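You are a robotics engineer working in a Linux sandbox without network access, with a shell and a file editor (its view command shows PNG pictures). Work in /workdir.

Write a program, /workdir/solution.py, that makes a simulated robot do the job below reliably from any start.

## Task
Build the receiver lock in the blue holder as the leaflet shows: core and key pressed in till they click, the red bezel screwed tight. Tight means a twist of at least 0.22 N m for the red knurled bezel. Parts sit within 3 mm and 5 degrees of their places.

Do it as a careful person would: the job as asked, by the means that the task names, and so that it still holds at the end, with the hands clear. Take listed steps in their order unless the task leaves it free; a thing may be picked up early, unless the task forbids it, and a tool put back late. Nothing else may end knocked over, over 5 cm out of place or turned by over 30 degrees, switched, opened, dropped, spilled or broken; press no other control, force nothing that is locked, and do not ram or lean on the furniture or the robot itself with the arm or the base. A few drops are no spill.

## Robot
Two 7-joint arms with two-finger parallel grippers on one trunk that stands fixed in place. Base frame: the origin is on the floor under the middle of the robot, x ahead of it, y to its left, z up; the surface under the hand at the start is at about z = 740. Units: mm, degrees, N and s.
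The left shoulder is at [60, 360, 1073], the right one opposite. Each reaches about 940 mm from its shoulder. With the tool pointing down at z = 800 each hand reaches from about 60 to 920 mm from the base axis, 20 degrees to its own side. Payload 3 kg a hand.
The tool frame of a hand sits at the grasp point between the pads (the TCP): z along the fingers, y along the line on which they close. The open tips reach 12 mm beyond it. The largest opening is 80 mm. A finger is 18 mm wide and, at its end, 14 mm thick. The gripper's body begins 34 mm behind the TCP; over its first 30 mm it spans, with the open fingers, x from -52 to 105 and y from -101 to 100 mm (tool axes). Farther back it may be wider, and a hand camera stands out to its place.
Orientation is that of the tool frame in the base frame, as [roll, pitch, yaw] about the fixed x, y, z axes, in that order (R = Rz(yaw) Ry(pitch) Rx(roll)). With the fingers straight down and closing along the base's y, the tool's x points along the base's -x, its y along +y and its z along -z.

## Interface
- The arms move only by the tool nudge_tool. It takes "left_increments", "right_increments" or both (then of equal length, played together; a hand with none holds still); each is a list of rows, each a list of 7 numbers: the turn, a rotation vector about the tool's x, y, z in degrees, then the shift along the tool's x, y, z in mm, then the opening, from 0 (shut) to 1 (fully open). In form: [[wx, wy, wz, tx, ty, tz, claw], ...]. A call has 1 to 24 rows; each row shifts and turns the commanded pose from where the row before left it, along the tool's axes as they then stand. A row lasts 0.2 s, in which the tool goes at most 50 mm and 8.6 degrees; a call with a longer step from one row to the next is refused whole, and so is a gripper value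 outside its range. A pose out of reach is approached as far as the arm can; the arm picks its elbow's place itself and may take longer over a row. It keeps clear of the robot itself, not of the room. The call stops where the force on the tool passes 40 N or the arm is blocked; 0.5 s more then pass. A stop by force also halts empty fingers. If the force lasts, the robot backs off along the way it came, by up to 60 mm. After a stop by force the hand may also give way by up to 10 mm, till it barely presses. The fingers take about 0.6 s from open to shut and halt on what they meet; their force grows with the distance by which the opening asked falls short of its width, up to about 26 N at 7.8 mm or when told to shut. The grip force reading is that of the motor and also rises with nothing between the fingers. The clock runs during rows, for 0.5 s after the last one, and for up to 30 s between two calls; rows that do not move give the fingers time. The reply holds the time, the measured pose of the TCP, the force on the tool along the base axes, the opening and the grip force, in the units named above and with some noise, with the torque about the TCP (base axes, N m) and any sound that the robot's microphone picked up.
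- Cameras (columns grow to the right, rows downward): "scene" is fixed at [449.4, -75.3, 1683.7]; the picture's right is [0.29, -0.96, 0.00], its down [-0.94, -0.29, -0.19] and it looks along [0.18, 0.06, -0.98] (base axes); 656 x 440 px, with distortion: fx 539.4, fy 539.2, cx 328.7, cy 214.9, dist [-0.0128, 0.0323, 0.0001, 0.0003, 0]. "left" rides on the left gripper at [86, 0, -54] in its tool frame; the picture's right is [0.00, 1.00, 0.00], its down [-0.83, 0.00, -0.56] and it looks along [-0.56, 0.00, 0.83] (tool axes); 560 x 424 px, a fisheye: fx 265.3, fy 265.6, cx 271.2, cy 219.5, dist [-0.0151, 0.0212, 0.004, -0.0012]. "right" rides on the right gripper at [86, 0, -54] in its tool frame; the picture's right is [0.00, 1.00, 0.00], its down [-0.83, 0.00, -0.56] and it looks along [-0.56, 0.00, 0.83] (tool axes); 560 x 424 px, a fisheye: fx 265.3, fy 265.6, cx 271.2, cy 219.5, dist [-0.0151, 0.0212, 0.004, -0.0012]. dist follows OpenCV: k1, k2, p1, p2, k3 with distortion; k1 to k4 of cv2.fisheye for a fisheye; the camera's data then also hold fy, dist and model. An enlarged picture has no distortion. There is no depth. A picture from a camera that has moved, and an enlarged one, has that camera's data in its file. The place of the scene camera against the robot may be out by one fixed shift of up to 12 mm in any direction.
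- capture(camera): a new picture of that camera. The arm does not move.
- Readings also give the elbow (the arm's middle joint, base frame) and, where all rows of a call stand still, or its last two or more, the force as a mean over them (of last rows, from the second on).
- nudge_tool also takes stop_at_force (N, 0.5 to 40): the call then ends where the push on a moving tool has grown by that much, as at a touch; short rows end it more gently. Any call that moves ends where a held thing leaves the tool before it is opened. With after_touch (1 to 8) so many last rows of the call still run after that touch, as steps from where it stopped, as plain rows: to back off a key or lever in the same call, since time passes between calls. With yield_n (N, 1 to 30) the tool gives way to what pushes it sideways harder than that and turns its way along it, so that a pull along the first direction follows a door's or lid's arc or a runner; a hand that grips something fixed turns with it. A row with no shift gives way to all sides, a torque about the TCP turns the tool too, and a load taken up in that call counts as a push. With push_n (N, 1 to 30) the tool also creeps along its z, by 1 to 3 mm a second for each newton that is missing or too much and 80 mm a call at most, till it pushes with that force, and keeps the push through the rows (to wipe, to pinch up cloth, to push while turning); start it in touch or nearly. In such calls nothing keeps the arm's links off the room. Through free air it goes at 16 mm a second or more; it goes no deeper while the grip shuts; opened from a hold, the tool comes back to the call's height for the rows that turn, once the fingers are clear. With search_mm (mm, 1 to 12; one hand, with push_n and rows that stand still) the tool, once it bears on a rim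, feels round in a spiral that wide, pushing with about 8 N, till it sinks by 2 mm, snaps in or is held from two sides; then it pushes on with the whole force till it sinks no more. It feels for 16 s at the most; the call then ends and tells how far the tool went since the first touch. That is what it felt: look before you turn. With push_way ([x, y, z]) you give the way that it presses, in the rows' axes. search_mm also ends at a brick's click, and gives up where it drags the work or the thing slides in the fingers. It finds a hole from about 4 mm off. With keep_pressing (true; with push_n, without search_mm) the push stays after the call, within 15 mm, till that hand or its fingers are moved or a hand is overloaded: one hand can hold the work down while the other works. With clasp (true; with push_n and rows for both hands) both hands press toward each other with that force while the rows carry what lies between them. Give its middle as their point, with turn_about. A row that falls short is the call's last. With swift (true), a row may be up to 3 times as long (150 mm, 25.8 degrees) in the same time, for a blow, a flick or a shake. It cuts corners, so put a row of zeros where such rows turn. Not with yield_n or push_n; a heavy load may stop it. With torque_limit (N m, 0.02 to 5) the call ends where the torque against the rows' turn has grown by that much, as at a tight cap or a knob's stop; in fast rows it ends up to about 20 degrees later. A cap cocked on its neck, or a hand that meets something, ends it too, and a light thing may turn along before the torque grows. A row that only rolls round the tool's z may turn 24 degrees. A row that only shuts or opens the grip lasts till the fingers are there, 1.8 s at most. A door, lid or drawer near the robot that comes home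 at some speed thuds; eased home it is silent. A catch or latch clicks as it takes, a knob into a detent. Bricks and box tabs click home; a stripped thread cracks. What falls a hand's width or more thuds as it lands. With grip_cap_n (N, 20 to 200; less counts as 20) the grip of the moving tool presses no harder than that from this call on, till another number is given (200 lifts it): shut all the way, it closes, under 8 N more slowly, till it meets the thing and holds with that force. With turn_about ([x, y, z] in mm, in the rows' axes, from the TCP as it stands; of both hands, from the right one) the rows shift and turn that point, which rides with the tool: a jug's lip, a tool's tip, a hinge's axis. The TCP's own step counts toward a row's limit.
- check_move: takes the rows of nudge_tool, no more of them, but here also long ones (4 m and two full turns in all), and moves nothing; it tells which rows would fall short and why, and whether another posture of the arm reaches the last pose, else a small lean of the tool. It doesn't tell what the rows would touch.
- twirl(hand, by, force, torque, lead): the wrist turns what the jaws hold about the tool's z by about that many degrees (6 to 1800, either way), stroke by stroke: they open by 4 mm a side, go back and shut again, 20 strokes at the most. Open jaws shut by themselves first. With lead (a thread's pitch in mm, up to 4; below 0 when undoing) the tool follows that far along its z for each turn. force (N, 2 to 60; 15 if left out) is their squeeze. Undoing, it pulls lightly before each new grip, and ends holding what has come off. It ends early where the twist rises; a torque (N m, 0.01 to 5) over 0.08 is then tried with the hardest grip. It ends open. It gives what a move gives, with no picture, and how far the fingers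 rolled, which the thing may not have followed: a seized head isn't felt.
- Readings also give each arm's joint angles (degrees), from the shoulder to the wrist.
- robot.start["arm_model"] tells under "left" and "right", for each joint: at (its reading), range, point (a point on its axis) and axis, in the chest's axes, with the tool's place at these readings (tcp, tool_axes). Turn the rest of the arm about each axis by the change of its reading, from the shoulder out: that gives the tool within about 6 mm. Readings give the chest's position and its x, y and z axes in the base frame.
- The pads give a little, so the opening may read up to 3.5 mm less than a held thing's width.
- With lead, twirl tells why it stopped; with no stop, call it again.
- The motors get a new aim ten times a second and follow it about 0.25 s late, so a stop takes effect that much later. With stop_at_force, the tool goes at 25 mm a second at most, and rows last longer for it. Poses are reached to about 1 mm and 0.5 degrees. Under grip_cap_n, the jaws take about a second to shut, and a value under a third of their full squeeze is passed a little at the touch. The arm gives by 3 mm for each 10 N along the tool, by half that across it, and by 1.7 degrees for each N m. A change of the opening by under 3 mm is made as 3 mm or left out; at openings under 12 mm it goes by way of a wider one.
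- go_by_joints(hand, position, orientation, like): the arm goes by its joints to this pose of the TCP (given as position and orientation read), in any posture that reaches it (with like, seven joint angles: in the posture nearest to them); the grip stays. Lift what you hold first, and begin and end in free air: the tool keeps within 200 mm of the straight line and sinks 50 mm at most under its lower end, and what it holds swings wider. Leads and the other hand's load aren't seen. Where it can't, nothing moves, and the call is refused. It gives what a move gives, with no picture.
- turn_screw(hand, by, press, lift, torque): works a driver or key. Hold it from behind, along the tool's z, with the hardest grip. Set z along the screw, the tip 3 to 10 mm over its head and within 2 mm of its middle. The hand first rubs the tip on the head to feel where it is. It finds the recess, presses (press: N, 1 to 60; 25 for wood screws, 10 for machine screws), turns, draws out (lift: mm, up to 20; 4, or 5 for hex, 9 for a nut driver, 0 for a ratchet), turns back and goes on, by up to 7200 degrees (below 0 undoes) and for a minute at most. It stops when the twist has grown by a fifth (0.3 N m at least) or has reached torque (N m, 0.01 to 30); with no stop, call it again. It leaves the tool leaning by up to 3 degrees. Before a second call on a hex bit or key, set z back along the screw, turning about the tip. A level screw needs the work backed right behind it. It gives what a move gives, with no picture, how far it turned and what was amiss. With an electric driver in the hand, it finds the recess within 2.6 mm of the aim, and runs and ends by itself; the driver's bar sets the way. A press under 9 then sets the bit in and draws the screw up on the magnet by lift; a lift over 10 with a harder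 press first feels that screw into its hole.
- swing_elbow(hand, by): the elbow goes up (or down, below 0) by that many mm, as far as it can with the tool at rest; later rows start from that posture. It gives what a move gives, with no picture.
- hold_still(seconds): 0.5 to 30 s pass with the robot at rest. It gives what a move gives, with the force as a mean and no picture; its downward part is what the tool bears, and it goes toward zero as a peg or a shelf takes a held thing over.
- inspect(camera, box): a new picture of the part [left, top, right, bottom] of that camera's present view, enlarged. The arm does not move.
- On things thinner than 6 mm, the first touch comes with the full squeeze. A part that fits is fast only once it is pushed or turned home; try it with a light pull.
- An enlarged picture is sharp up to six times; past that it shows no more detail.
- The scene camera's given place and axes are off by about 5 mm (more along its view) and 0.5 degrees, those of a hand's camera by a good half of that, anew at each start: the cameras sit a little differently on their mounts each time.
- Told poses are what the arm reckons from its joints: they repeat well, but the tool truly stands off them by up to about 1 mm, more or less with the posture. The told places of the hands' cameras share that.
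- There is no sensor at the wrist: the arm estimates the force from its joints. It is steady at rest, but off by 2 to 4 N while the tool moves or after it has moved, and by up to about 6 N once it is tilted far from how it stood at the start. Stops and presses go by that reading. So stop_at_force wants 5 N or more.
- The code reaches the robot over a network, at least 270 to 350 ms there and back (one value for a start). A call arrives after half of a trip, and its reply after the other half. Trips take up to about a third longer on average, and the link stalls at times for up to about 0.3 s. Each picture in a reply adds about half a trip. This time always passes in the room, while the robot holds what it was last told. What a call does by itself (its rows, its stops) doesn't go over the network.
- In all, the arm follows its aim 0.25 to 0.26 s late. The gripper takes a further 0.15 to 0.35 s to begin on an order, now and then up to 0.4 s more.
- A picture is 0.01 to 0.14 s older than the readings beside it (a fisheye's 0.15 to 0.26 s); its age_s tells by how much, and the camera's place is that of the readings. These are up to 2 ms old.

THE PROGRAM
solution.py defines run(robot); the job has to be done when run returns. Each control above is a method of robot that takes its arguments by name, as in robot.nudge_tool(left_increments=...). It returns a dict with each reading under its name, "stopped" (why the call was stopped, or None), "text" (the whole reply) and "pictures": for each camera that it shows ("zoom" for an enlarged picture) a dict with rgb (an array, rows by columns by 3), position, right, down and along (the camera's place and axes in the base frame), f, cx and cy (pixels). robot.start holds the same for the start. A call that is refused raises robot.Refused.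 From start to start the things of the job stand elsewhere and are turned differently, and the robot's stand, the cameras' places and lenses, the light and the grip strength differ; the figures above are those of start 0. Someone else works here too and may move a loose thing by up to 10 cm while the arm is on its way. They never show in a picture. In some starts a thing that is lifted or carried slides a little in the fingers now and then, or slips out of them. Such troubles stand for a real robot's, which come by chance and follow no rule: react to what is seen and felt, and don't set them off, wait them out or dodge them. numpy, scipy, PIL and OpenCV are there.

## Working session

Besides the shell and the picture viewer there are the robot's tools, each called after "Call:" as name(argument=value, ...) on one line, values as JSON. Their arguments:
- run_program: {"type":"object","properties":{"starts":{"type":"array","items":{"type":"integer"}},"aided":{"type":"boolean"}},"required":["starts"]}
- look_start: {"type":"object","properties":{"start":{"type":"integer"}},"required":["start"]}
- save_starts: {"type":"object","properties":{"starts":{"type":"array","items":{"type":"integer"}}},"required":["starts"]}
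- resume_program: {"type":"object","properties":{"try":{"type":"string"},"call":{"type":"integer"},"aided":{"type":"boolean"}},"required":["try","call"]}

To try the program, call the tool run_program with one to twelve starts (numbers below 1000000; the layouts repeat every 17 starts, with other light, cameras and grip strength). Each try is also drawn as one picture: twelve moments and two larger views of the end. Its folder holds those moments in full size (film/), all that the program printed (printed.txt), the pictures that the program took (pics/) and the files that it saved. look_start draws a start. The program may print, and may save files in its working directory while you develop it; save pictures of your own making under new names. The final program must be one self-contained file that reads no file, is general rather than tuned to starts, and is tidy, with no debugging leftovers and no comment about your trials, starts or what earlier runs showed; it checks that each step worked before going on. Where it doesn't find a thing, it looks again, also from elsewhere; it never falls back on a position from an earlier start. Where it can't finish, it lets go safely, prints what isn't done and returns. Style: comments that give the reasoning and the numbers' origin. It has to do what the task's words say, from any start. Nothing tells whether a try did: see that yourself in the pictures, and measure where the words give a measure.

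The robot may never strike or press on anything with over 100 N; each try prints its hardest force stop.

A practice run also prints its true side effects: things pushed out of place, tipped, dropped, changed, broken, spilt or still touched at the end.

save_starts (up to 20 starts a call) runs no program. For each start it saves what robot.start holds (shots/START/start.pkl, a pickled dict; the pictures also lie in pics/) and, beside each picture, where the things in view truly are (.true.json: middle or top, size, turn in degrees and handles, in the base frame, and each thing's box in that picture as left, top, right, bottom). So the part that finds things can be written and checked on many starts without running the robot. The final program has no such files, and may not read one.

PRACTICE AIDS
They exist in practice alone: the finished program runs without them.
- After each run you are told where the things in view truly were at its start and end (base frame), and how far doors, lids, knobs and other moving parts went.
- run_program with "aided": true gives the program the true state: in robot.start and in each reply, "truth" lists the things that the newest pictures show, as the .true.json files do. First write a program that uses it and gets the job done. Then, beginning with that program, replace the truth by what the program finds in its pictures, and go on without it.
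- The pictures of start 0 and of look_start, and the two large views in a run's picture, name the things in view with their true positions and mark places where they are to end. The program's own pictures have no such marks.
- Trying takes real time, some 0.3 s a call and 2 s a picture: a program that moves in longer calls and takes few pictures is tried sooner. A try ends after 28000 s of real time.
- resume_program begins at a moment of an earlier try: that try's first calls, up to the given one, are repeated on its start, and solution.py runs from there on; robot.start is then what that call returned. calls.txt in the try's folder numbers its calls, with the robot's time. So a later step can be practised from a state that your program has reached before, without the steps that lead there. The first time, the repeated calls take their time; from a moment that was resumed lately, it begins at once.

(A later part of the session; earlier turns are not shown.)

```bash
cd /workdir/dev; cat p5_arm.py p6_grips.py
```

```text
# ----------------------------------------------------------------------------
# The arms
# ----------------------------------------------------------------------------

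FULL_OPENING = 80.0


class Trouble(Exception):
    """A step didn't go as planned; whoever catches this looks again and tries anew."""


class Moved(Trouble):
    """The thing of this name isn't where it was."""


class Kinematics:
    """An arm's joints, for many poses at a time."""

    def __init__(self, start, side):
        model = start["arm_model"][side]
        chest = frame(*start["chest axes"], start["chest position"])
        self.zero = np.array(model["at"])
        self.points = apply(chest, model["point"])
        self.axes = unit(np.array(model["axis"]) @ chest[:3, :3].T)
        self.tool = chest @ frame(*model["tool_axes"], model["tcp"])
        self.low, self.high = np.array(model["range"]).T + [[5], [-5]]
        self.low[3] = 36  # the arm is straight at 27 degrees, where it can't be steered

    def chain(self, joints):
        """Tool poses, and each joint's point and axis."""
        joints = np.atleast_2d(joints)
        link = np.tile(np.eye(4), (len(joints), 1, 1))
        points, axes = [], []
        for point, axis, angle in zip(self.points, self.axes, np.radians(joints - self.zero).T):
            points.append(link[:, :3, :3] @ point + link[:, :3, 3])
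            axes.append(link[:, :3, :3] @ axis)
            link[:, :3, :3] = Rotation.from_rotvec(axes[-1] * angle[:, None]).as_matrix() \
                @ link[:, :3, :3]
            link[:, :3, 3] = points[-1] - link[:, :3, :3] @ point
        return link @ self.tool, np.stack(points, axis=1), np.stack(axes, axis=1)

    def cramp(self, joints):
        """How far each joint is into the last 25 degrees of its range, signed, as a fraction."""
        return (np.maximum(joints - self.high + 25, 0) - np.maximum(self.low + 25 - joints, 0)) / 25

    def solve(self, poses):
        """Joint angles with the elbow up, and their strain, which is infinite out of reach."""
        poses = np.reshape(poses, (-1, 4, 4))
        joints = np.tile([0.0, 20, 0, 110, 0, 50, 0], (len(poses), 1))
        roll_middle = (self.low[6] + self.high[6]) / 2
        for k in range(45):
            tool, points, axes = self.chain(joints)
            askew = poses[:, :3, :3] @ tool[:, :3, :3].transpose(0, 2, 1)
            error = np.hstack([(poses[:, :3, 3] - tool[:, :3, 3]) / 300,
                               Rotation.from_matrix(askew).as_rotvec()])
            jacobian = np.concatenate([np.cross(axes, tool[:, None, :3, 3] - points) / 300, axes], 2)
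            ease = -0.25 * self.cramp(joints) * (10 < k < 38)
            ease[:, 2] -= 0.15 * np.radians(joints[:, 2]) * (k < 38)
            rest = error - (ease[:, None] @ jacobian)[:, 0]
            damped = jacobian.transpose(0, 2, 1) @ jacobian + 0.002 * np.eye(6)
            step = np.degrees(ease + (jacobian @ np.linalg.solve(damped, rest[..., None]))[..., 0])
            joints += step * np.minimum(1, 25 / (np.abs(step).max(axis=1, keepdims=True) + 1e-9))
            if k < 15:  # the wrist's roll may still go round the other way
                joints[:, 6] = roll_middle + wrap(joints[:, 6] - roll_middle)
                joints[:, :6] = np.clip(joints[:, :6], self.low[:6], self.high[:6])
            else:
                joints = np.clip(joints, self.low, self.high)
        strain = (self.cramp(joints) ** 2).sum(axis=1) + (joints[:, 2] / 90) ** 2
        return joints, np.where(np.abs(error).max(axis=1) < 0.003, strain, np.inf)

    def balls(self, joints):
        """Balls of 65 mm radius that cover wrist, forearm and elbow."""
        _, points, axes = self.chain(joints)
        elbow, wrist = points[:, 3], points[:, 5]
        return np.stack([wrist + 60 * axes[:, 5], wrist - 60 * axes[:, 5],
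                         *[wrist + s * (elbow - wrist) for s in (0, 0.25, 0.5, 0.75, 1)]], axis=1)


def room(poses, opening, things, load=None, limit=20.0):
    """The least clearance of fingers, load and hand at each pose; the hand wants 4 mm more."""
    tips = [apply(pose, FINGER.skin) for pose in finger_poses(np.eye(4), opening)]
    if load:
        tips.append(apply(load[1], load[0].skin[::4]))
    return np.minimum(clearance(poses, np.vstack(tips), things, limit),
                      clearance(poses, HAND.skin, things, limit + 4) - 4)


class Arm:
    """One arm with its gripper and camera. world maps names to the (shape, pose) of things."""

    def __init__(self, robot, side, world, readings):
        self.robot, self.side, self.world, self.readings = robot, side, world, readings
        self.kinematics = Kinematics(robot.start, side)
        self.lens = robot.start["pictures"][side]
        self.mount = MOUNT
        self.claw = min(1.0, self.opening / FULL_OPENING)
        self.other = None
        self.held = None  # the shape and pose, in the tool frame, of what the fingers hold
        self.whim = 0 * X  # after a trouble: a dislike for some attitudes, so that others are tried
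        self.clicks = 0  # how many were heard during this arm's calls

    # -- readings

    @property
    def pose(self):
        pose = shift(*self.readings[self.side + "_position"])
        pose[:3, :3] = Rotation.from_euler("xyz", self.readings[self.side + "_orientation"],
                                           degrees=True).as_matrix()
        return pose

    @property
    def opening(self):
        return self.readings[self.side + "_opening"]

    @property
    def joints(self):
        return np.array(self.readings[self.side + "_joint angles"])

    @property
    def force(self):
        return np.array(self.readings[self.side + "_wrist_force"])

    @property
    def is_gripping(self):
        return self.opening > 2.5 and self.readings[self.side + "_grip_force"] > 0.7

    def call(self, control, **arguments):
        try:
            reply = getattr(self.robot, control)(**arguments)
        except self.robot.Refused as refusal:
            raise Trouble(f"{control} was refused: {refusal}") from None
        self.readings.update(reply)
        self.clicks += any(sound in str(reply.get("heard")) for sound in ("snap", "click"))
        if reply.get("heard") or reply["stopped"]: log("call", control, self.side, reply["time_s"], reply.get("heard"), str(reply["stopped"])[:110])
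        return reply

    # -- room to move

    def outline(self):
        """The hand and its load as things in another's way."""
        load = [(self.held[0], self.pose @ self.held[1])] if self.held else []
        return hand_outline(self.pose, self.opening) + load

    def things(self, *but):
        """All that this hand must keep clear of."""
        return [thing for name, thing in self.world.items() if name not in but] + self.other.outline()

    def room(self, poses, limit=20.0):
        return room(poses, self.opening, self.things(), self.held, limit)

    def strain(self, poses):
        """Joint angles and their strain; that is infinite, too, where the links would touch."""
        joints, strain = self.kinematics.solve(poses)
        balls = self.kinematics.balls(joints)
        gap = balls[..., 2].min(axis=1) - TABLE_Z
        if "leaflet" in self.world:
            shape, pose = self.world["leaflet"]
            gaps = shape.distance(apply(inverse(pose), balls.reshape(-1, 3)))
            gap = np.minimum(gap, gaps.reshape(len(joints), -1).min(axis=1))
        strain += np.linalg.norm(self.whim) + np.reshape(poses, (-1, 4, 4))[:, :3, 0] @ self.whim
        return joints, np.where(gap > 80, strain, np.inf)

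    # -- moving

    def rows_along(self, poses, stride=48.0):
        """Rows of nudge_tool from here through the poses, none over the limits of a row."""
        rows, here = [], self.pose
        for pose in poses:
            step = inverse(here) @ pose
            spin = turn_of(step)
            count = math.ceil(max(np.linalg.norm(step[:3, 3]) / stride,
                                  np.linalg.norm(spin) / 8.3, 1e-9))
            for k in range(count):
                way = turn(spin, k / count)[:3, :3].T @ step[:3, 3]
                rows.append([*(spin / count), *(way / count), self.claw])
            here = pose
        return rows

    def still(self, count=1):
        return [[0.0] * 6 + [self.claw]] * count

    def nudge(self, rows, **options):
        """Play the rows; the reply is that of the last call, or of the one that was stopped."""
        for k in range(0, len(rows), 24):
            part = [[float(v) for v in row] for row in rows[k:k + 24]]
            reply = self.call("nudge_tool", **{self.side + "_increments": part}, **options)
            if reply["stopped"]:
                break
        return reply

    def miss(self, goal):
        return distance_between(self.pose, goal)

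    def move(self, *poses, within=2.5, stride=48.0):
        """Go straight through the poses.

        The joints stick by half a mm, so a close tolerance takes a few corrections. The still
        row at the end lets the arm come to rest before its pose is read.
        """
        goal = poses[-1]
        if all(self.miss(pose) < within for pose in poses):
            return
        for _ in range(4):
            stopped = self.nudge(self.rows_along(poses, stride) + self.still())["stopped"]
            if stopped:
                raise Trouble(stopped)
            if self.miss(goal) < within or self.miss(goal) > 15:
                break
            poses = [goal]
        if self.miss(goal) > max(within, 2.5):
            raise Trouble(f"the {self.side} hand fell {self.miss(goal):.0f} mm short")

    def is_clear(self, route, margin):
        """Whether the straight ways through these poses keep the margin, where the ends allow."""
        dense = np.array([shift(*(s * (q[:3, 3] - p[:3, 3]))) @ p
                          @ turn(turn_of(inverse(p) @ q), s) for p, q in zip(route, route[1:])
                          for s in stations(distance_between(p, q), 10)])
        ends = np.array([route[0], route[-1]])
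        away = np.array([[distance_between(end, pose) for pose in dense] for end in ends])
        wanted = (self.room(ends)[:, None] + 0.15 * away - 1).min(axis=0)
        return (self.room(dense) >= np.minimum(wanted, margin)).all()

    def exits(self, pose):
        """Clear ways from the pose into freer air: (length, corner, end, joints at the end).

        They lead back along the fingers and then up, toward the robot or to the arm's own side.
        """
        aside = 150 * Y if self.side == "left" else -150 * Y
        steps = [0 * Z, 50 * Z, 100 * Z, 170 * Z, 250 * Z, 150 * Z - 120 * X, aside, aside + 99 * Z]
        ways = [(back + np.linalg.norm(step), corner, shift(*step) @ corner)
                for back in (0, 70, 150) for corner in [pose @ shift(z=-back)] for step in steps]
        joints, strain = self.strain([end for _, _, end in ways])
        return [(*way, posture) for way, posture, cost in zip(ways, joints, strain)
                if not way[0] or cost < np.inf and self.is_clear([pose, *way[1:]], 12)]

    def travel(self, goal):
        """Go to a pose in free air, by the shortest way that is clear.

        Far moves go by the joints, to the posture that was planned; in a long series of rows
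        the shoulder would wind itself up to its stop. As that way is less well known, it has
        to be wider.
        """
        start = self.pose
        joints, strain = self.strain(goal)
        if strain[0] == np.inf or self.room(goal)[0] < 0:
            raise Trouble(f"the {self.side} hand can't get to that pose")
        far = np.abs(joints[0] - self.joints).max() > 50
        if not far and self.is_clear([start, goal], 12):
            return self.move(goal)
        outs, ins = ([way for way in self.exits(pose) if self.room(way[2], 36)[0] > 12 + 23 * far]
                     for pose in (start, goal))
        for (_, a, b, _), (_, d, c, posture) in sorted(product(outs, ins),
                                                       key=lambda pair: pair[0][0] + pair[1][0]):
            if not far:
                if self.is_clear([b, c], 12):
                    return self.move(a, b, c, d, goal)
                continue
            fractions = np.linspace(0, 1, 30)[:, None]
            arc = self.kinematics.chain(self.joints + fractions * (posture - self.joints))[0]
            arc[:, :3, 3] += (1 - fractions) * (b - start)[:3, 3]
            if self.room(arc, 36).min() > 35:
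                self.move(a, b)
                self.swing(c, posture)
                return self.move(d, goal)
        raise Trouble(f"no clear way for the {self.side} hand")

    def swing(self, goal, posture, halvings=2):
        attitude = Rotation.from_matrix(goal[:3, :3]).as_euler("xyz", degrees=True)
        try:
            reply = self.call("go_by_joints", hand=self.side, position=goal[:3, 3].tolist(),
                              orientation=attitude.tolist(), like=posture.tolist())
        except Trouble:  # a way is refused if it bulges too far; its halves bulge less
            if not halvings:
                raise
            log("HALVED")
            halfway = (self.joints + posture) / 2
            self.swing(self.kinematics.chain(halfway)[0][0], halfway, halvings - 1)
            return self.swing(goal, posture, halvings - 1)
        log("swung", self.side, reply["time_s"], self.miss(goal), self.joints - posture)
        if reply["stopped"]:
            raise Trouble(reply["stopped"])

    def park(self):
        """Wait high at the robot's side, clear of the work and of the other arm."""
        spot = shift(440, 500 if self.side == "left" else -500, 1030) @ DOWN
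        if self.miss(spot) > 10:
            self.travel(spot)

    def set_opening(self, opening):
        self.claw = float(np.clip(opening / FULL_OPENING, 0, 1))
        return self.nudge(self.still(2))

    def feel(self, goal, force, stride=2.0):
        """Go slowly to the goal, but stop at a touch; returns whether there was one.

        A stop comes 0.25 s late; at a stride of 2 mm a row, that adds 2.5 mm and 8 N.
        """
        stopped = self.nudge(self.rows_along([goal], stride) + self.still(),
                             stop_at_force=force)["stopped"]
        if stopped and "left the tool" in stopped:
            raise Trouble(stopped)
        return bool(stopped)

    def feel_along(self, way, force, stride=2.0):
        """The same by a vector, with no aim sideways that would work against a bore's walls."""
        return self.feel(shift(*way) @ self.pose, force, stride)

    def sneak(self, goal, back, *distances):
        """Near the goal in legs that end so far back from it, each aimed anew.

        A joint that changes its way sticks at first, so one long leg would stray by up to 2 mm.
        """
        for distance in distances:
            leg = shift(*(distance * back)) @ goal
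            if self.feel(leg, 10, stride=3) and self.feel(leg, 8, stride=1):
                raise Trouble(f"the {self.side} hand met something")

    def relax(self):
        """Take back a push; the arm gives by 3 mm for each 10 N."""
        self.feel_along(0.25 * max(0, self.force[2] - 3) * Z, 30)

    def withdraw(self, distance):
        self.move(self.pose @ shift(z=-distance), stride=25)

    def let_go(self):
        self.held = None
        self.set_opening(self.opening + 9)
        self.withdraw(45)

    # -- looking

    def view_of(self, picture):
        # The picture tells the attitude more finely; the position is to agree with the tool's.
        tool = camera_pose(picture) @ inverse(MOUNT)
        tool[:3, 3] = self.pose[:3, 3]
        view = View(picture, tool @ self.mount,
                    [(PALM, tool), *hand_outline(tool, self.opening)[1:], *self.other.outline()[:3]])
        view.tool = tool
        return view

    def capture(self):
        return self.view_of(self.call("capture", camera=self.side)["pictures"][self.side])

    def photograph(self, point, radius):
        """An enlarged picture of what lies within the radius of the point."""
        local = apply(inverse(self.pose @ self.mount), point)
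        u, v = pixels(self.lens, local)
        half = self.lens["f"] * math.atan2(radius, np.linalg.norm(local))
        height, width = self.lens["rgb"].shape[:2]
        box = np.clip([u - half, v - half, u + half, v + half], 0, [width, height] * 2)
        return self.view_of(self.call("inspect", camera=self.side,
                                      box=[int(b) for b in box])["pictures"]["zoom"])

    def viewpoints(self, point, distance, sight=-Z, span=12):
        """Reachable, clear tool poses that show the point about along the sight, best first.

        All within the span, in degrees, around the point is to be in the picture.
        """
        poses, costs = [], []
        for yaw in range(-180, 180, 30):
            for lean in (-12, 0, 15, 30):
                attitude = turn(Z, yaw) @ DOWN @ turn(Y, -lean)
                # Between these angles from the tool's z, neither fingers nor frame get in the way.
                wanted = attitude[:3, :3].T @ unit(sight)
                down = np.clip(math.degrees(math.atan2(-wanted[0], wanted[2])), span - 8, 47 - span)
                aside = np.clip(math.degrees(math.asin(wanted[1])), span - 34, 34 - span)
                line = (attitude @ turn(Y, -down) @ turn(X, -aside))[:3, 2]
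                poses.append(shift(*(point - distance * line - apply(attitude, MOUNT[:3, 3]))) @ attitude)
                costs.append((angle_between(line, sight) / 12) ** 2 + (lean / 40) ** 2)
        poses = np.array(poses)
        joints, strain = self.strain(poses)
        costs = costs + strain + np.abs(joints - self.joints).max(axis=1) / 90
        costs[self.room(poses) < 12] = np.inf
        return [poses[k] for k in np.argsort(costs) if costs[k] < np.inf]

    def face(self, point, distance, sight=-Z, **options):
        """Bring the camera to where it sees the point from about that far and along the sight."""
        trouble = Trouble(f"the {self.side} camera can't be brought there")
        for pose in self.viewpoints(point, distance, sight, **options)[:3]:
            try:
                return self.travel(pose)
            except Trouble as error:
                trouble = error
        raise trouble

    def calibrate(self):
        """Find where the camera truly sits (up to 10 mm off) by the look of the open fingers.

        That makes pictures right at the fingertips. The camera may be askew by 0.3 degrees as
        well, which is 0.2 mm at 40 mm from them, where the last look at anything is taken.
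        The search is dense because there are false fits, with only one finger right, close by.
        """
        self.set_opening(FULL_OPENING)
        view = self.photograph(self.pose[:3, 3], 58)
        view.screens, lines = [], pad_lines(self.opening)
        starts = [view.tool @ shift(*offset) for offset in product(range(-12, 13, 3), repeat=3)]
        fit = best_fit(lines, starts, [view], 2.5, finest=0.3, trust=(0.01, 5), slip=0.01)
        if fit.share < 0.5:
            self.park()
            raise Trouble(f"the {self.side} camera doesn't show its fingers clearly")
        self.mount = inverse(fit.pose) @ view.tool @ self.mount
        log("calibrated", self.side, fit.share, (inverse(MOUNT) @ self.mount)[:3, 3])
# ----------------------------------------------------------------------------
# Choosing grips
# ----------------------------------------------------------------------------


class Grip:
    """The tool's pose in a part's frame, the width between the pads, and what speaks against it."""

    def __init__(self, pose, width, cost=0.0, opening=None):
        self.pose, self.width, self.cost, self.opening = pose, width, cost, opening


def grip_pose(height, depth, roll, lean):
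    """The point at that height on the part's axis lies at that z of the tool."""
    return shift(z=height) @ turn(Z, roll) @ turn(Y, lean) @ DOWN @ shift(z=-depth)


def rolls_of(zone, pose):
    """The ways the pads may close on a zone; on a round one, the first of them is level."""
    if zone[3] is None:
        return heading(pose[2, :3]) + np.arange(0, 360, 15)
    return zone[3], zone[3] + 180


def contact(zone, tool):
    """The length of the zone that lies between the pads."""
    axis = np.outer(np.arange(zone[0], zone[1], 0.5), Z)
    return 0.5 * (FINGER.solids[0].distance(apply(inverse(tool), axis) + 5 * Y) < -0.4).sum()


def fitting(part, grips):
    """Those grips in which nothing but the pads' faces meets the part."""
    kept = []
    for width in {grip.width for grip in grips}:
        alike = [grip for grip in grips if grip.width == width]
        gaps = clearance([inverse(grip.pose) for grip in alike], part.shape.skin[::2],
                         hand_outline(np.eye(4), width + 0.8), limit=1.0)
        kept += [grip for grip, gap in zip(alike, gaps) if gap > 0.1]
    return kept


def building_grips(part, pose):
    """The grips with which a part can be built in."""
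    zone, (height, depth, leans) = part.zones[0], part.hold
    return fitting(part, [
        Grip(grip_pose(height, depth, roll, lean), zone[2], ((abs(lean) - leans[0]) / 20) ** 2)
        for roll in rolls_of(zone, pose) for lean in leans])


def lifting_grips(part, pose):
    """The grips from above with which a part can be lifted as it lies."""
    up, grips = pose[2, :3], []
    for zone in part.zones:
        heights = np.arange(zone[0] - 4, zone[1] + 5, max(2.5, (zone[1] - zone[0]) / 7))
        for roll in rolls_of(zone, pose):
            steepest = math.degrees(math.atan2(up @ turn(Z, roll)[:3, 0], up[2]))
            for lean in steepest + np.array([0, -12, 12, -24, 24, -36, 36]):
                attitude = grip_pose(0, 0, roll, lean)
                slant = angle_between(-attitude[:3, 2], up)
                if slant > 40:
                    continue
                for height, depth in product(heights, (3, 6, 9)):
                    tool = shift(z=height) @ attitude @ shift(z=-depth)
                    length = contact(zone, tool)
                    # A long line of contact near the part's middle keeps it from swinging.
                    cost = (max(0, 12 - length) / 5) ** 2 + (slant / 30) ** 2 + depth / 20 \
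                        + abs(height - part.shape.middle[2]) / 30 + 2 * abs(up @ tool[:3, 1])
                    if length >= 4:
                        grips.append(Grip(tool, zone[2], cost))
    return grips


def reachable(arm, pose, grips):
    """The grips that this arm can take and lift from, with its strain added to their cost."""
    if not grips:
        return []
    # Grips of one attitude lie within a few cm of each other, so one of them stands for all.
    kinds = [grip.pose[:3, :3].round(3).tobytes() for grip in grips]
    tools = dict(zip(kinds, (pose @ grip.pose for grip in grips)))
    poses = np.array(list(tools.values()))
    strain = arm.strain(np.vstack([poses, poses @ shift(z=-60)]))[1].reshape(2, -1).max(axis=0)
    strain = dict(zip(tools, strain))
    return [Grip(grip.pose, grip.width, grip.cost + strain[kind])
            for grip, kind in zip(grips, kinds) if strain[kind] < np.inf]


def with_room(part, pose, grips, things, least=0.7):
    """Yields the grips that the open fingers can get to, about best first, with their opening."""
    grips = sorted(grips, key=lambda grip: grip.cost)
    for first in range(0, len(grips), 50):
        found = []
        for grip in fitting(part, grips[first:first + 50]):
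            tool = pose @ grip.pose
            if room(tool, grip.width, things, limit=3)[0] < least:
                continue
            way = [tool @ shift(z=-back) for back in (0, 12, 30)]
            gap, margin = max((min(room(way, grip.width + 2 * margin, things, limit=3).min(),
                                   room(way, grip.width + 2 * margin, [(part.shape, pose)],
                                        limit=3).min() + 0.5), margin) for margin in (2.5, 5))
            if gap >= least:
                found.append(Grip(grip.pose, grip.width, grip.cost + 0.3 * (3 - gap) ** 2,
                                  grip.width + 2 * margin))
        yield from sorted(found, key=lambda grip: grip.cost)


def beside(grips, giver, width):
    """The grips that a second hand can take, and see to, while the giver's tool holds on."""
    if not grips:
        return []
    things = hand_outline(giver, width) + hand_outline(giver, width + 8)[1:]
    way = np.array([[grip.pose @ shift(z=-back) for back in (0, 15, 30, 70)] for grip in grips])
    gaps = np.minimum(*(room(way, grips[0].width + more, things, limit=5) for more in (0, 8)))
    cameras = (way[:, 2:] @ MOUNT)[..., :3, 3].reshape(-1, 1, 3)
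    fractions = np.linspace(0, 0.8, 12)[:, None]
    targets = np.repeat(way[:, 0, 2, 3], 2)[:, None, None] * Z
    sights = apply(inverse(giver), cameras + fractions * (targets - cameras)).reshape(-1, 3)
    shown = HAND.distance(sights).reshape(len(grips), -1).min(axis=1) > 6
    return [Grip(grip.pose, grip.width, grip.cost + 0.15 * (5 - gap) ** 2, grip.width + 8)
            for grip, gap in zip(grips, gaps.reshape(-1, 4).min(axis=1) * shown) if gap > 1.2]


def meeting(giver, taker, grips, things):
    """Where the giver's tool is to be, and by which grip the taker is to take its load; or None.

    Each hand comes from its own side. Low places are preferred: from there a part falls less.
    """
    side = 1 if giver.side == "left" else -1
    attitudes = np.array([turn(Z, side * bearing) @ turn(Y, -slant) @ turn(Z, roll) @ DOWN
                          for bearing in (-30, -60, -90) for slant in (20, 45, 70, 85)
                          for roll in range(0, 360, 20)])
    grips = sorted(grips, key=lambda grip: grip.cost)[:12]
    steps = np.array([giver.held[1] @ grip.pose for grip in grips])
    for height in (110, 150, 200):
        gives = shift(540, 0, TABLE_Z + height) @ attitudes
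        give_joints, give_strain = giver.strain(gives)
        give_strain[room(gives, giver.opening, things, giver.held) < 15] = np.inf
        takes = gives[:, None] @ steps
        fair = (give_strain < 1)[:, None] & (side * takes[..., 1, 2] > 0.2) & (takes[..., 2, 2] < 0.1)
        give, grip = np.nonzero(fair)
        if not len(give):
            continue
        takes = takes[give, grip]
        take_joints, take_strain = taker.strain(takes)
        apart = np.linalg.norm(giver.kinematics.balls(give_joints[give])[:, :, None]
                               - taker.kinematics.balls(take_joints)[:, None], axis=3)
        costs = give_strain[give] + take_strain + [grips[k].cost for k in grip] \
            + np.abs(give_joints[give] - giver.joints).max(axis=1) / 150 \
            + takes[:, 2, 2] ** 2 / 4 + np.where(apart.min(axis=(1, 2)) > 200, 0, np.inf)
        for k in np.argsort(costs)[:30]:
            way = [takes[k], takes[k] @ shift(z=-70)]
            if costs[k] < np.inf and room(way, 50, things).min() > 15 \
                    and taker.strain(way)[1].max() < 1.5:
                return gives[give[k]], grips[grip[k]]
    return None
```

```bash
cd /workdir/dev; cat p7_scene.py
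```

```text
# ----------------------------------------------------------------------------
# Keeping track of where things are
# ----------------------------------------------------------------------------

# Where the right and the left camera look in a survey; each takes in a square of 480 mm.
STATIONS = [((690, -170), (700, 230)), ((520, -200), (520, 200)), ((760, -60), (740, 380))]
UNSEEN = (Shape([block(820, 1100, -300, 300, 0, 270)], spacing=6), shift(z=TABLE_Z))
LEVEL = (0.2, 0.2, 3)  # how far, in degrees, a thing that stands on the table may be out


def middle_of(thing):
    return apply(thing[1], thing[0].middle)


def gap_between(thing, other):
    return clearance(thing[1], thing[0].skin[::9], [other], limit=50)[0]


def slipped(fit):
    """The fitted pose as the arm would reckon it in the posture of the last view."""
    return shift(*fit.slips[-1]) @ fit.pose


class Scene:
    """The arms, and what their cameras have shown."""

    def __init__(self, robot):
        # Till the leaflet has been found, the far side of the table is kept clear of.
        self.world, readings = {"table": TABLE, "leaflet": UNSEEN}, dict(robot.start)
        self.arms = [Arm(robot, side, self.world, readings) for side in ("right", "left")]
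        self.arms[0].other, self.arms[1].other = self.arms[1], self.arms[0]
        self.built = {}  # for each part that was let go in the lock: its pose in the shell's frame
        self.examined = set()  # loose parts whose poses were seen from close by
        self.mistakes = []  # names and places of parts that weren't there at a closer look
        self.troubles = 0  # after each, things are looked at from somewhere else

    def things(self, *but):
        return [thing for name, thing in self.world.items() if name not in but]

    def bearing(self):
        return turn(Z, (0, 35, -35)[self.troubles % 3])[:3, 0]

    # -- the lock as far as it is built

    def home(self, part):
        """The part's pose in the finished lock."""
        if part.name == "shell":
            return self.world["holder"][1] @ SHELL_SEAT
        # Lugs and blade go by the notches as they stand, which have 3 degrees of play.
        guide = self.built.get({"core": "barrel", "key": "core"}.get(part.name), np.eye(4))
        return self.world["shell"][1] @ part.seat @ turn(Z, heading(guide[:3, 0]))

    def seat(self, part):
        """Where the part is to be let down."""
        if part.name == "pin":
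            return self.world["holder"][1] @ SHELL_SEAT @ part.seat @ shift(z=PIN_STROKE)
        return self.home(part)

    def put_in(self, part, pose):
        self.world[part.name] = (part.shape, pose)
        self.built[part.name] = inverse(self.world["shell"][1]) @ pose

    def put_lock(self, shell):
        for name, pose in self.built.items():
            self.world[name] = (self.world[name][0], shell @ pose)

    def put_holder(self, pose):
        """The lock goes along with the holder, level and as far off the middle as it was."""
        if self.built:
            play = inverse(self.world["holder"][1] @ SHELL_SEAT) @ self.world["shell"][1]
            self.put_lock(pose @ SHELL_SEAT @ shift(*np.clip(play[:2, 3], -0.7, 0.7))
                          @ turn(Z, wrap(heading(play[:3, 0]), 180)))
        self.world["holder"] = (HOLDER, pose)

    def load(self, base, *but):
        """The shapes and poses of the parts that are built in, in the frame of the base."""
        return [(self.world[name][0], inverse(self.world[base][1]) @ self.world[name][1])
                for name in self.built if name not in ("plunger", *but)]

    def see_lock(self, views, but=None):
        """Measure where the holder is, and then the lock, which has play in it."""
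        dump("lock", self, views=views, but=but)
        old, screens = self.world["holder"][1], [self.world[but]] if but else []
        old = shift(*old[:2, 3], TABLE_Z) @ turn(Z, heading(old[:3, 0]))
        self.put_holder(old)
        group = Group([(HOLDER, np.eye(4)), *self.load("holder", but)])
        options = dict(trust=(LEVEL, (3, 3, 1.5)), screens=screens)
        fit = best_fit(group, around(old, old, 4), views, finest=0.4, **options)
        log("holder", fit.share, fit.length, fit.pose[:3, 3] - old[:3, 3], turn_of(fit.pose @ inverse(old)))
        last = fit_shape(group, slipped(fit), views[-1:], 0.6, 0.4, **options)
        log("holder last", last.share)
        if fit.share < 0.28 or last.share < 0.22:
            shot(views[-1], [(HOLDER, fit.pose)], "moved")
            raise Moved("the holder isn't where it was")
        self.put_holder(slipped(fit))
        if self.load("holder", but):
            old = self.world["shell"][1]
            screens += [self.world[name] for name in ("holder", "pin") if name in self.world]
            fit = best_fit(Group(self.load("shell", "pin", but)), around(old, old, 1), views, 1,
                           trust=((0.3, 0.3, 2), (1, 1, 0.5)), screens=screens)
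            log("lock", fit.share, fit.pose[:3, 3] - old[:3, 3], turn_of(fit.pose @ inverse(old)))
            self.put_lock(slipped(fit))

    def review(self, arm, part):
        """Measure the pose of a part that was let go in the lock, without taking it for built."""
        slant = 18 if part.name in ("pin", "plunger") else 42  # the plunger lies deep in the bore
        sight = math.tan(math.radians(slant)) * self.bearing() - Z
        middle = apply(self.seat(part) @ shift(z=-15 * (part.name == "pin")), part.shape.middle)
        arm.other.park()
        arm.face(middle, 130 + part.shape.radius, sight)
        view = arm.photograph(middle, max(45, part.shape.radius + 25))
        self.see_lock([view], part.name)
        dump("review", self, views=[view], part=part, truth=truth(arm, part.name))
        home, lean = self.home(part), 6 if part.name == "boot" else 1
        options = dict(trust=((lean, lean, 8), (0.6, 0.6, 3)), axes=home[:3, :3], slip=0.05,
                       screens=self.things("table", "leaflet", part.name))
        top = PIN_STROKE + 6 if part.name == "pin" else part.mouth + 2
        fits = [fit_shape(part.shape, home @ shift(z=z), [view], 2, **options)
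                for z in np.arange(0, top, 2.5)]
        pose = max(fits, key=lambda fit: fit.share * min(fit.length, 30)).pose
        fit = best_roll(part.shape, pose, [view], **options)
        log("review", fit.share, fit.length, (inverse(home) @ fit.pose)[:3, 3], turn_of(inverse(home) @ fit.pose), [round(float(f.share), 2) for f in fits], truth(arm, part.name))
        shot(view, [(part.shape, fit.pose)] + options["screens"], "review", 1)
        del self.built[part.name]
        if fit.share < 0.36:  # it is askew or has fallen off, and will be examined as a loose part
            raise Trouble(f"the {part.name} doesn't show in the lock")
        self.world[part.name] = (part.shape, fit.pose)
        self.examined.add(part.name)

    # -- loose things

    def overview(self, arm, point, distance):
        """A wide picture and four enlarged ones of a square of 480 mm around the point."""
        point = point + 50 * (self.bearing() - X)
        arm.other.park()
        arm.face(point, distance, span=25)
        views = [arm.capture()] + [arm.photograph(point + (*offset, 0), 135)
                                   for offset in product((-105, 105), repeat=2)]
        for view in views:
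            view.grey = np.median([tile.rgb[::8, ::8] for tile in views[1:]], axis=(0, 1, 2))
            view.screens += arm.outline()[3:]
        return views

    def survey(self, part):
        """Look over the table from high above, from more places till the part and holder show."""
        for arm in self.arms:  # with the part in hand, only the holder is wanted
            if arm.held and self.find_holder(self.overview(arm, self.world["holder"][1][:3, 3], 330)):
                return
        wide, tiles = [], []
        for stations in STATIONS:
            for arm, station in zip(self.arms, stations):
                views = self.overview(arm, np.array([*station, TABLE_Z]), 430)
                wide, tiles = wide + views[:1], tiles + views[1:]
            dump("survey", self, wide=wide, tiles=tiles, part=part, truth=arm.readings.get("truth"))
            self.find_furniture(wide + tiles)
            if self.find_holder(wide + tiles) and self.find_parts(tiles, part):
                return
        raise Moved(f"the holder or the {part.name} is nowhere to be seen")

    def find_furniture(self, views):
        leaflet = find_fixture(LEAFLET, views)
        if leaflet.share > 0.18:
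            self.world["leaflet"] = (LEAFLET, leaflet.pose)
        board = find_fixture(BOARD, views, [self.world["leaflet"]])
        if board.share > 0.3:
            self.world["board"] = (BOARD, board.pose)
        log("fixtures", *[(round(float(f.share), 2), f.pose[:2, 3].round().tolist(), round(heading(f.pose[:3, 0]))) for f in (leaflet, board)])

    def find_holder(self, views):
        """Returns whether the holder was found."""
        dump("holder", self, views=views)
        holder = find_fixture(HOLDER, views, [self.world["leaflet"]], self.load("holder"))
        log("fixtures holder", holder.share, holder.length, holder.pose[:2, 3], heading(holder.pose[:3, 0]))
        if holder.share < 0.27:
            return False
        self.put_holder(holder.pose)
        return True

    def hints(self, part):
        """Likely poses of a loose part: where it was last seen, and its place on the board."""
        poses = [self.world[part.name][1]] if part.name in self.world else []
        return poses + [self.world["board"][1] @ pose for pose in BOARD_PLACES.get(part.name, ())
                        if "board" in self.world]

    def find_parts(self, tiles, wanted):
        """Find the loose parts; returns whether the wanted one is accounted for."""
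        carried = any(arm.held for arm in self.arms)
        loose = [part for part in PARTS if part.name not in self.built
                 and not (carried and part is wanted)]
        finder = Finder(tiles, self.things("table", *(part.name for part in loose)),
                        self.mistakes)
        found = finder.find({part: self.hints(part) for part in loose})
        for part in loose:
            if part.name in found:
                self.world[part.name] = (part.shape, found[part.name])
                log("at", part.name, middle_of(self.world[part.name]), found[part.name][:3, 2])
        self.examined.clear()
        return wanted not in loose or wanted.name in found

    def examine(self, part):
        """Look at a loose part from close by, from above and aslant."""
        middle = middle_of(self.world[part.name])
        arm = self.arms[int(middle[1] > 0)]
        arm.other.park()
        views = []
        for sight in (-Z, 0.75 * self.bearing() - Z):
            arm.face(middle, 150 + part.shape.radius, sight)
            views.append(arm.photograph(middle, part.shape.radius + 20))
        dump("examine", self, views=views, part=part, truth=truth(arm, part.name))
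        log("truly", truth(arm, part.name))
        self.locate(part, views)

    def locate(self, part, views):
        """Find a loose part's pose in close views, and that of the fixtures next to it."""
        shape, pose = self.world[part.name]
        middle = apply(pose, shape.middle)
        for name in {"board", "holder", "leaflet"} & set(self.world):
            if gap_between((shape, pose), self.world[name]) < 20:
                fit = fit_shape(*self.world[name], views, reach=5, finest=0.6, trust=((0.1, 0.1, 0.5), 3),
                                screens=[(shape, pose)])
                log("near", name, fit.share, fit.length, fit.pose[:3, 3] - self.world[name][1][:3, 3])
                if fit.share > 0.4 and fit.length > 40 and name != "holder":
                    self.world[name] = (self.world[name][0], fit.pose)
        ground, screens = self.things(*(p.name for p in PARTS)), self.things("table", part.name)
        guesses = [(view, guess) for view in views for guess in guess_poses(shape, view, middle, 12, 3)]
        poses = self.hints(part) + [guess for _, guess in guesses] + [
            settle(shape, fit_shape(shape, guess, [view], 3, 1, screens=screens).pose, view.eye, ground)
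            for view, guess in guesses + [(view, pose) for view in views]]
        fit = best_fit(shape, poses, views, screens=screens)
        level = unit(np.cross(Z, fit.pose[:3, 2]))
        tilted = [about(apply(fit.pose, shape.middle), turn(level, a)) @ fit.pose for a in (-4, 4)]
        fit = best_fit(shape, around(fit.pose, views[-1].pose, 2) + tilted, views, 1.5,
                       screens=screens)
        fit = best_roll(shape, fit.pose, views, screens=screens)
        log("examined", part.name, fit.share, apply(fit.pose, shape.middle), fit.pose[:3, 2])
        for view in views: shot(view, [(shape, fit.pose)] + self.things("table", part.name), "examine")
        if fit.share < 0.27:
            self.mistakes.append((part.name, middle))
            raise Moved(f"the {part.name} isn't where it was")
        if shape is BOOT and fit.pose[2, 2] < 0:  # its ends are alike
            fit.pose = fit.pose @ about(shape.middle, turn(X, 180))
        self.world[part.name] = (shape, fit.pose)
        self.examined.add(part.name)

    def see_again(self, part, views):
        """The pose of a loose part, as pictures taken on the way to it show it."""
        shape, pose = self.world[part.name]
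        options = dict(trust=(3, 2.5), slip=0.2, screens=self.things("table", part.name))
        fit = best_fit(shape, around(pose, views[-1].pose, 2.5), views, 2, **options)
        last = fit_shape(shape, slipped(fit), views[-1:], 0.5, **options)
        log("aim", fit.share, last.share, last.length, apply(fit.pose, shape.middle) - apply(pose, shape.middle), turn_of(fit.pose @ inverse(pose)))
        shot(views[-1], [(shape, fit.pose)], "aim")
        if last.share < 0.3:
            raise Trouble(f"the {part.name} isn't as it was")
        self.world[part.name] = (shape, slipped(fit))
        return slipped(fit)

    def see_held(self, arm, part, view=None):
        """Measure how the part sits in the fingers, where it may have slid or swung."""
        shape, old = arm.held
        view = view or arm.photograph(apply(arm.pose @ old, shape.middle), shape.radius + 12)
        dump("held", self, views=[view], part=part, old=old, opening=arm.opening)
        if not shape.period:  # round parts are kept square to the pads
            old = old @ turn(Z, heading(old[1, :3]) - 90)
        down = unit(-view.tool[2, :3] * [1, 0, 1])
        slides, trust = [shift(*(way * down)) for way in (4, 8, 12, 16)], ((1.5, 6, 6), (1.5, 0.3, 2))
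        if shape is BOOT:  # squeezed, it looks smaller, which a free fit would take for farther
            trust = 1, 0.1 + 2 * np.abs(down)
        else:
            slides += [shift(x, 0, z) for x, z in ((-8, 0), (-4, 0), (4, 0), (8, 0), (0, -4), (0, 4))]
            slides += [turn(Y, swing) for swing in (-36, -24, -12, 12, 24, 36)]
        fit, slid = (best_fit(shape, [view.tool @ slide @ old for slide in starts], [view], 2.5,
                              slip=0.05, trust=trust, axes=view.tool[:3, :3])
                     for starts in ([np.eye(4)], slides))
        log("held", fit.share, slid.share, apply(inverse(view.tool) @ fit.pose, shape.middle) - apply(old, shape.middle), turn_of(inverse(view.tool) @ fit.pose @ inverse(old)), arm.opening, arm.readings[arm.side + "_grip_force"])
        if slid.share > fit.share + 0.05:
            fit = slid
            log("SLID", apply(inverse(view.tool) @ fit.pose, shape.middle) - apply(old, shape.middle), turn_of(inverse(view.tool) @ fit.pose @ inverse(old)))
        shot(view, [(shape, fit.pose)], "held")
        if not arm.is_gripping or fit.share < (0.17 if shape is BOOT else 0.25):
            raise Trouble(f"the {part.name} doesn't show in the fingers")
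        arm.held = (part.shape, inverse(view.tool) @ fit.pose)
```

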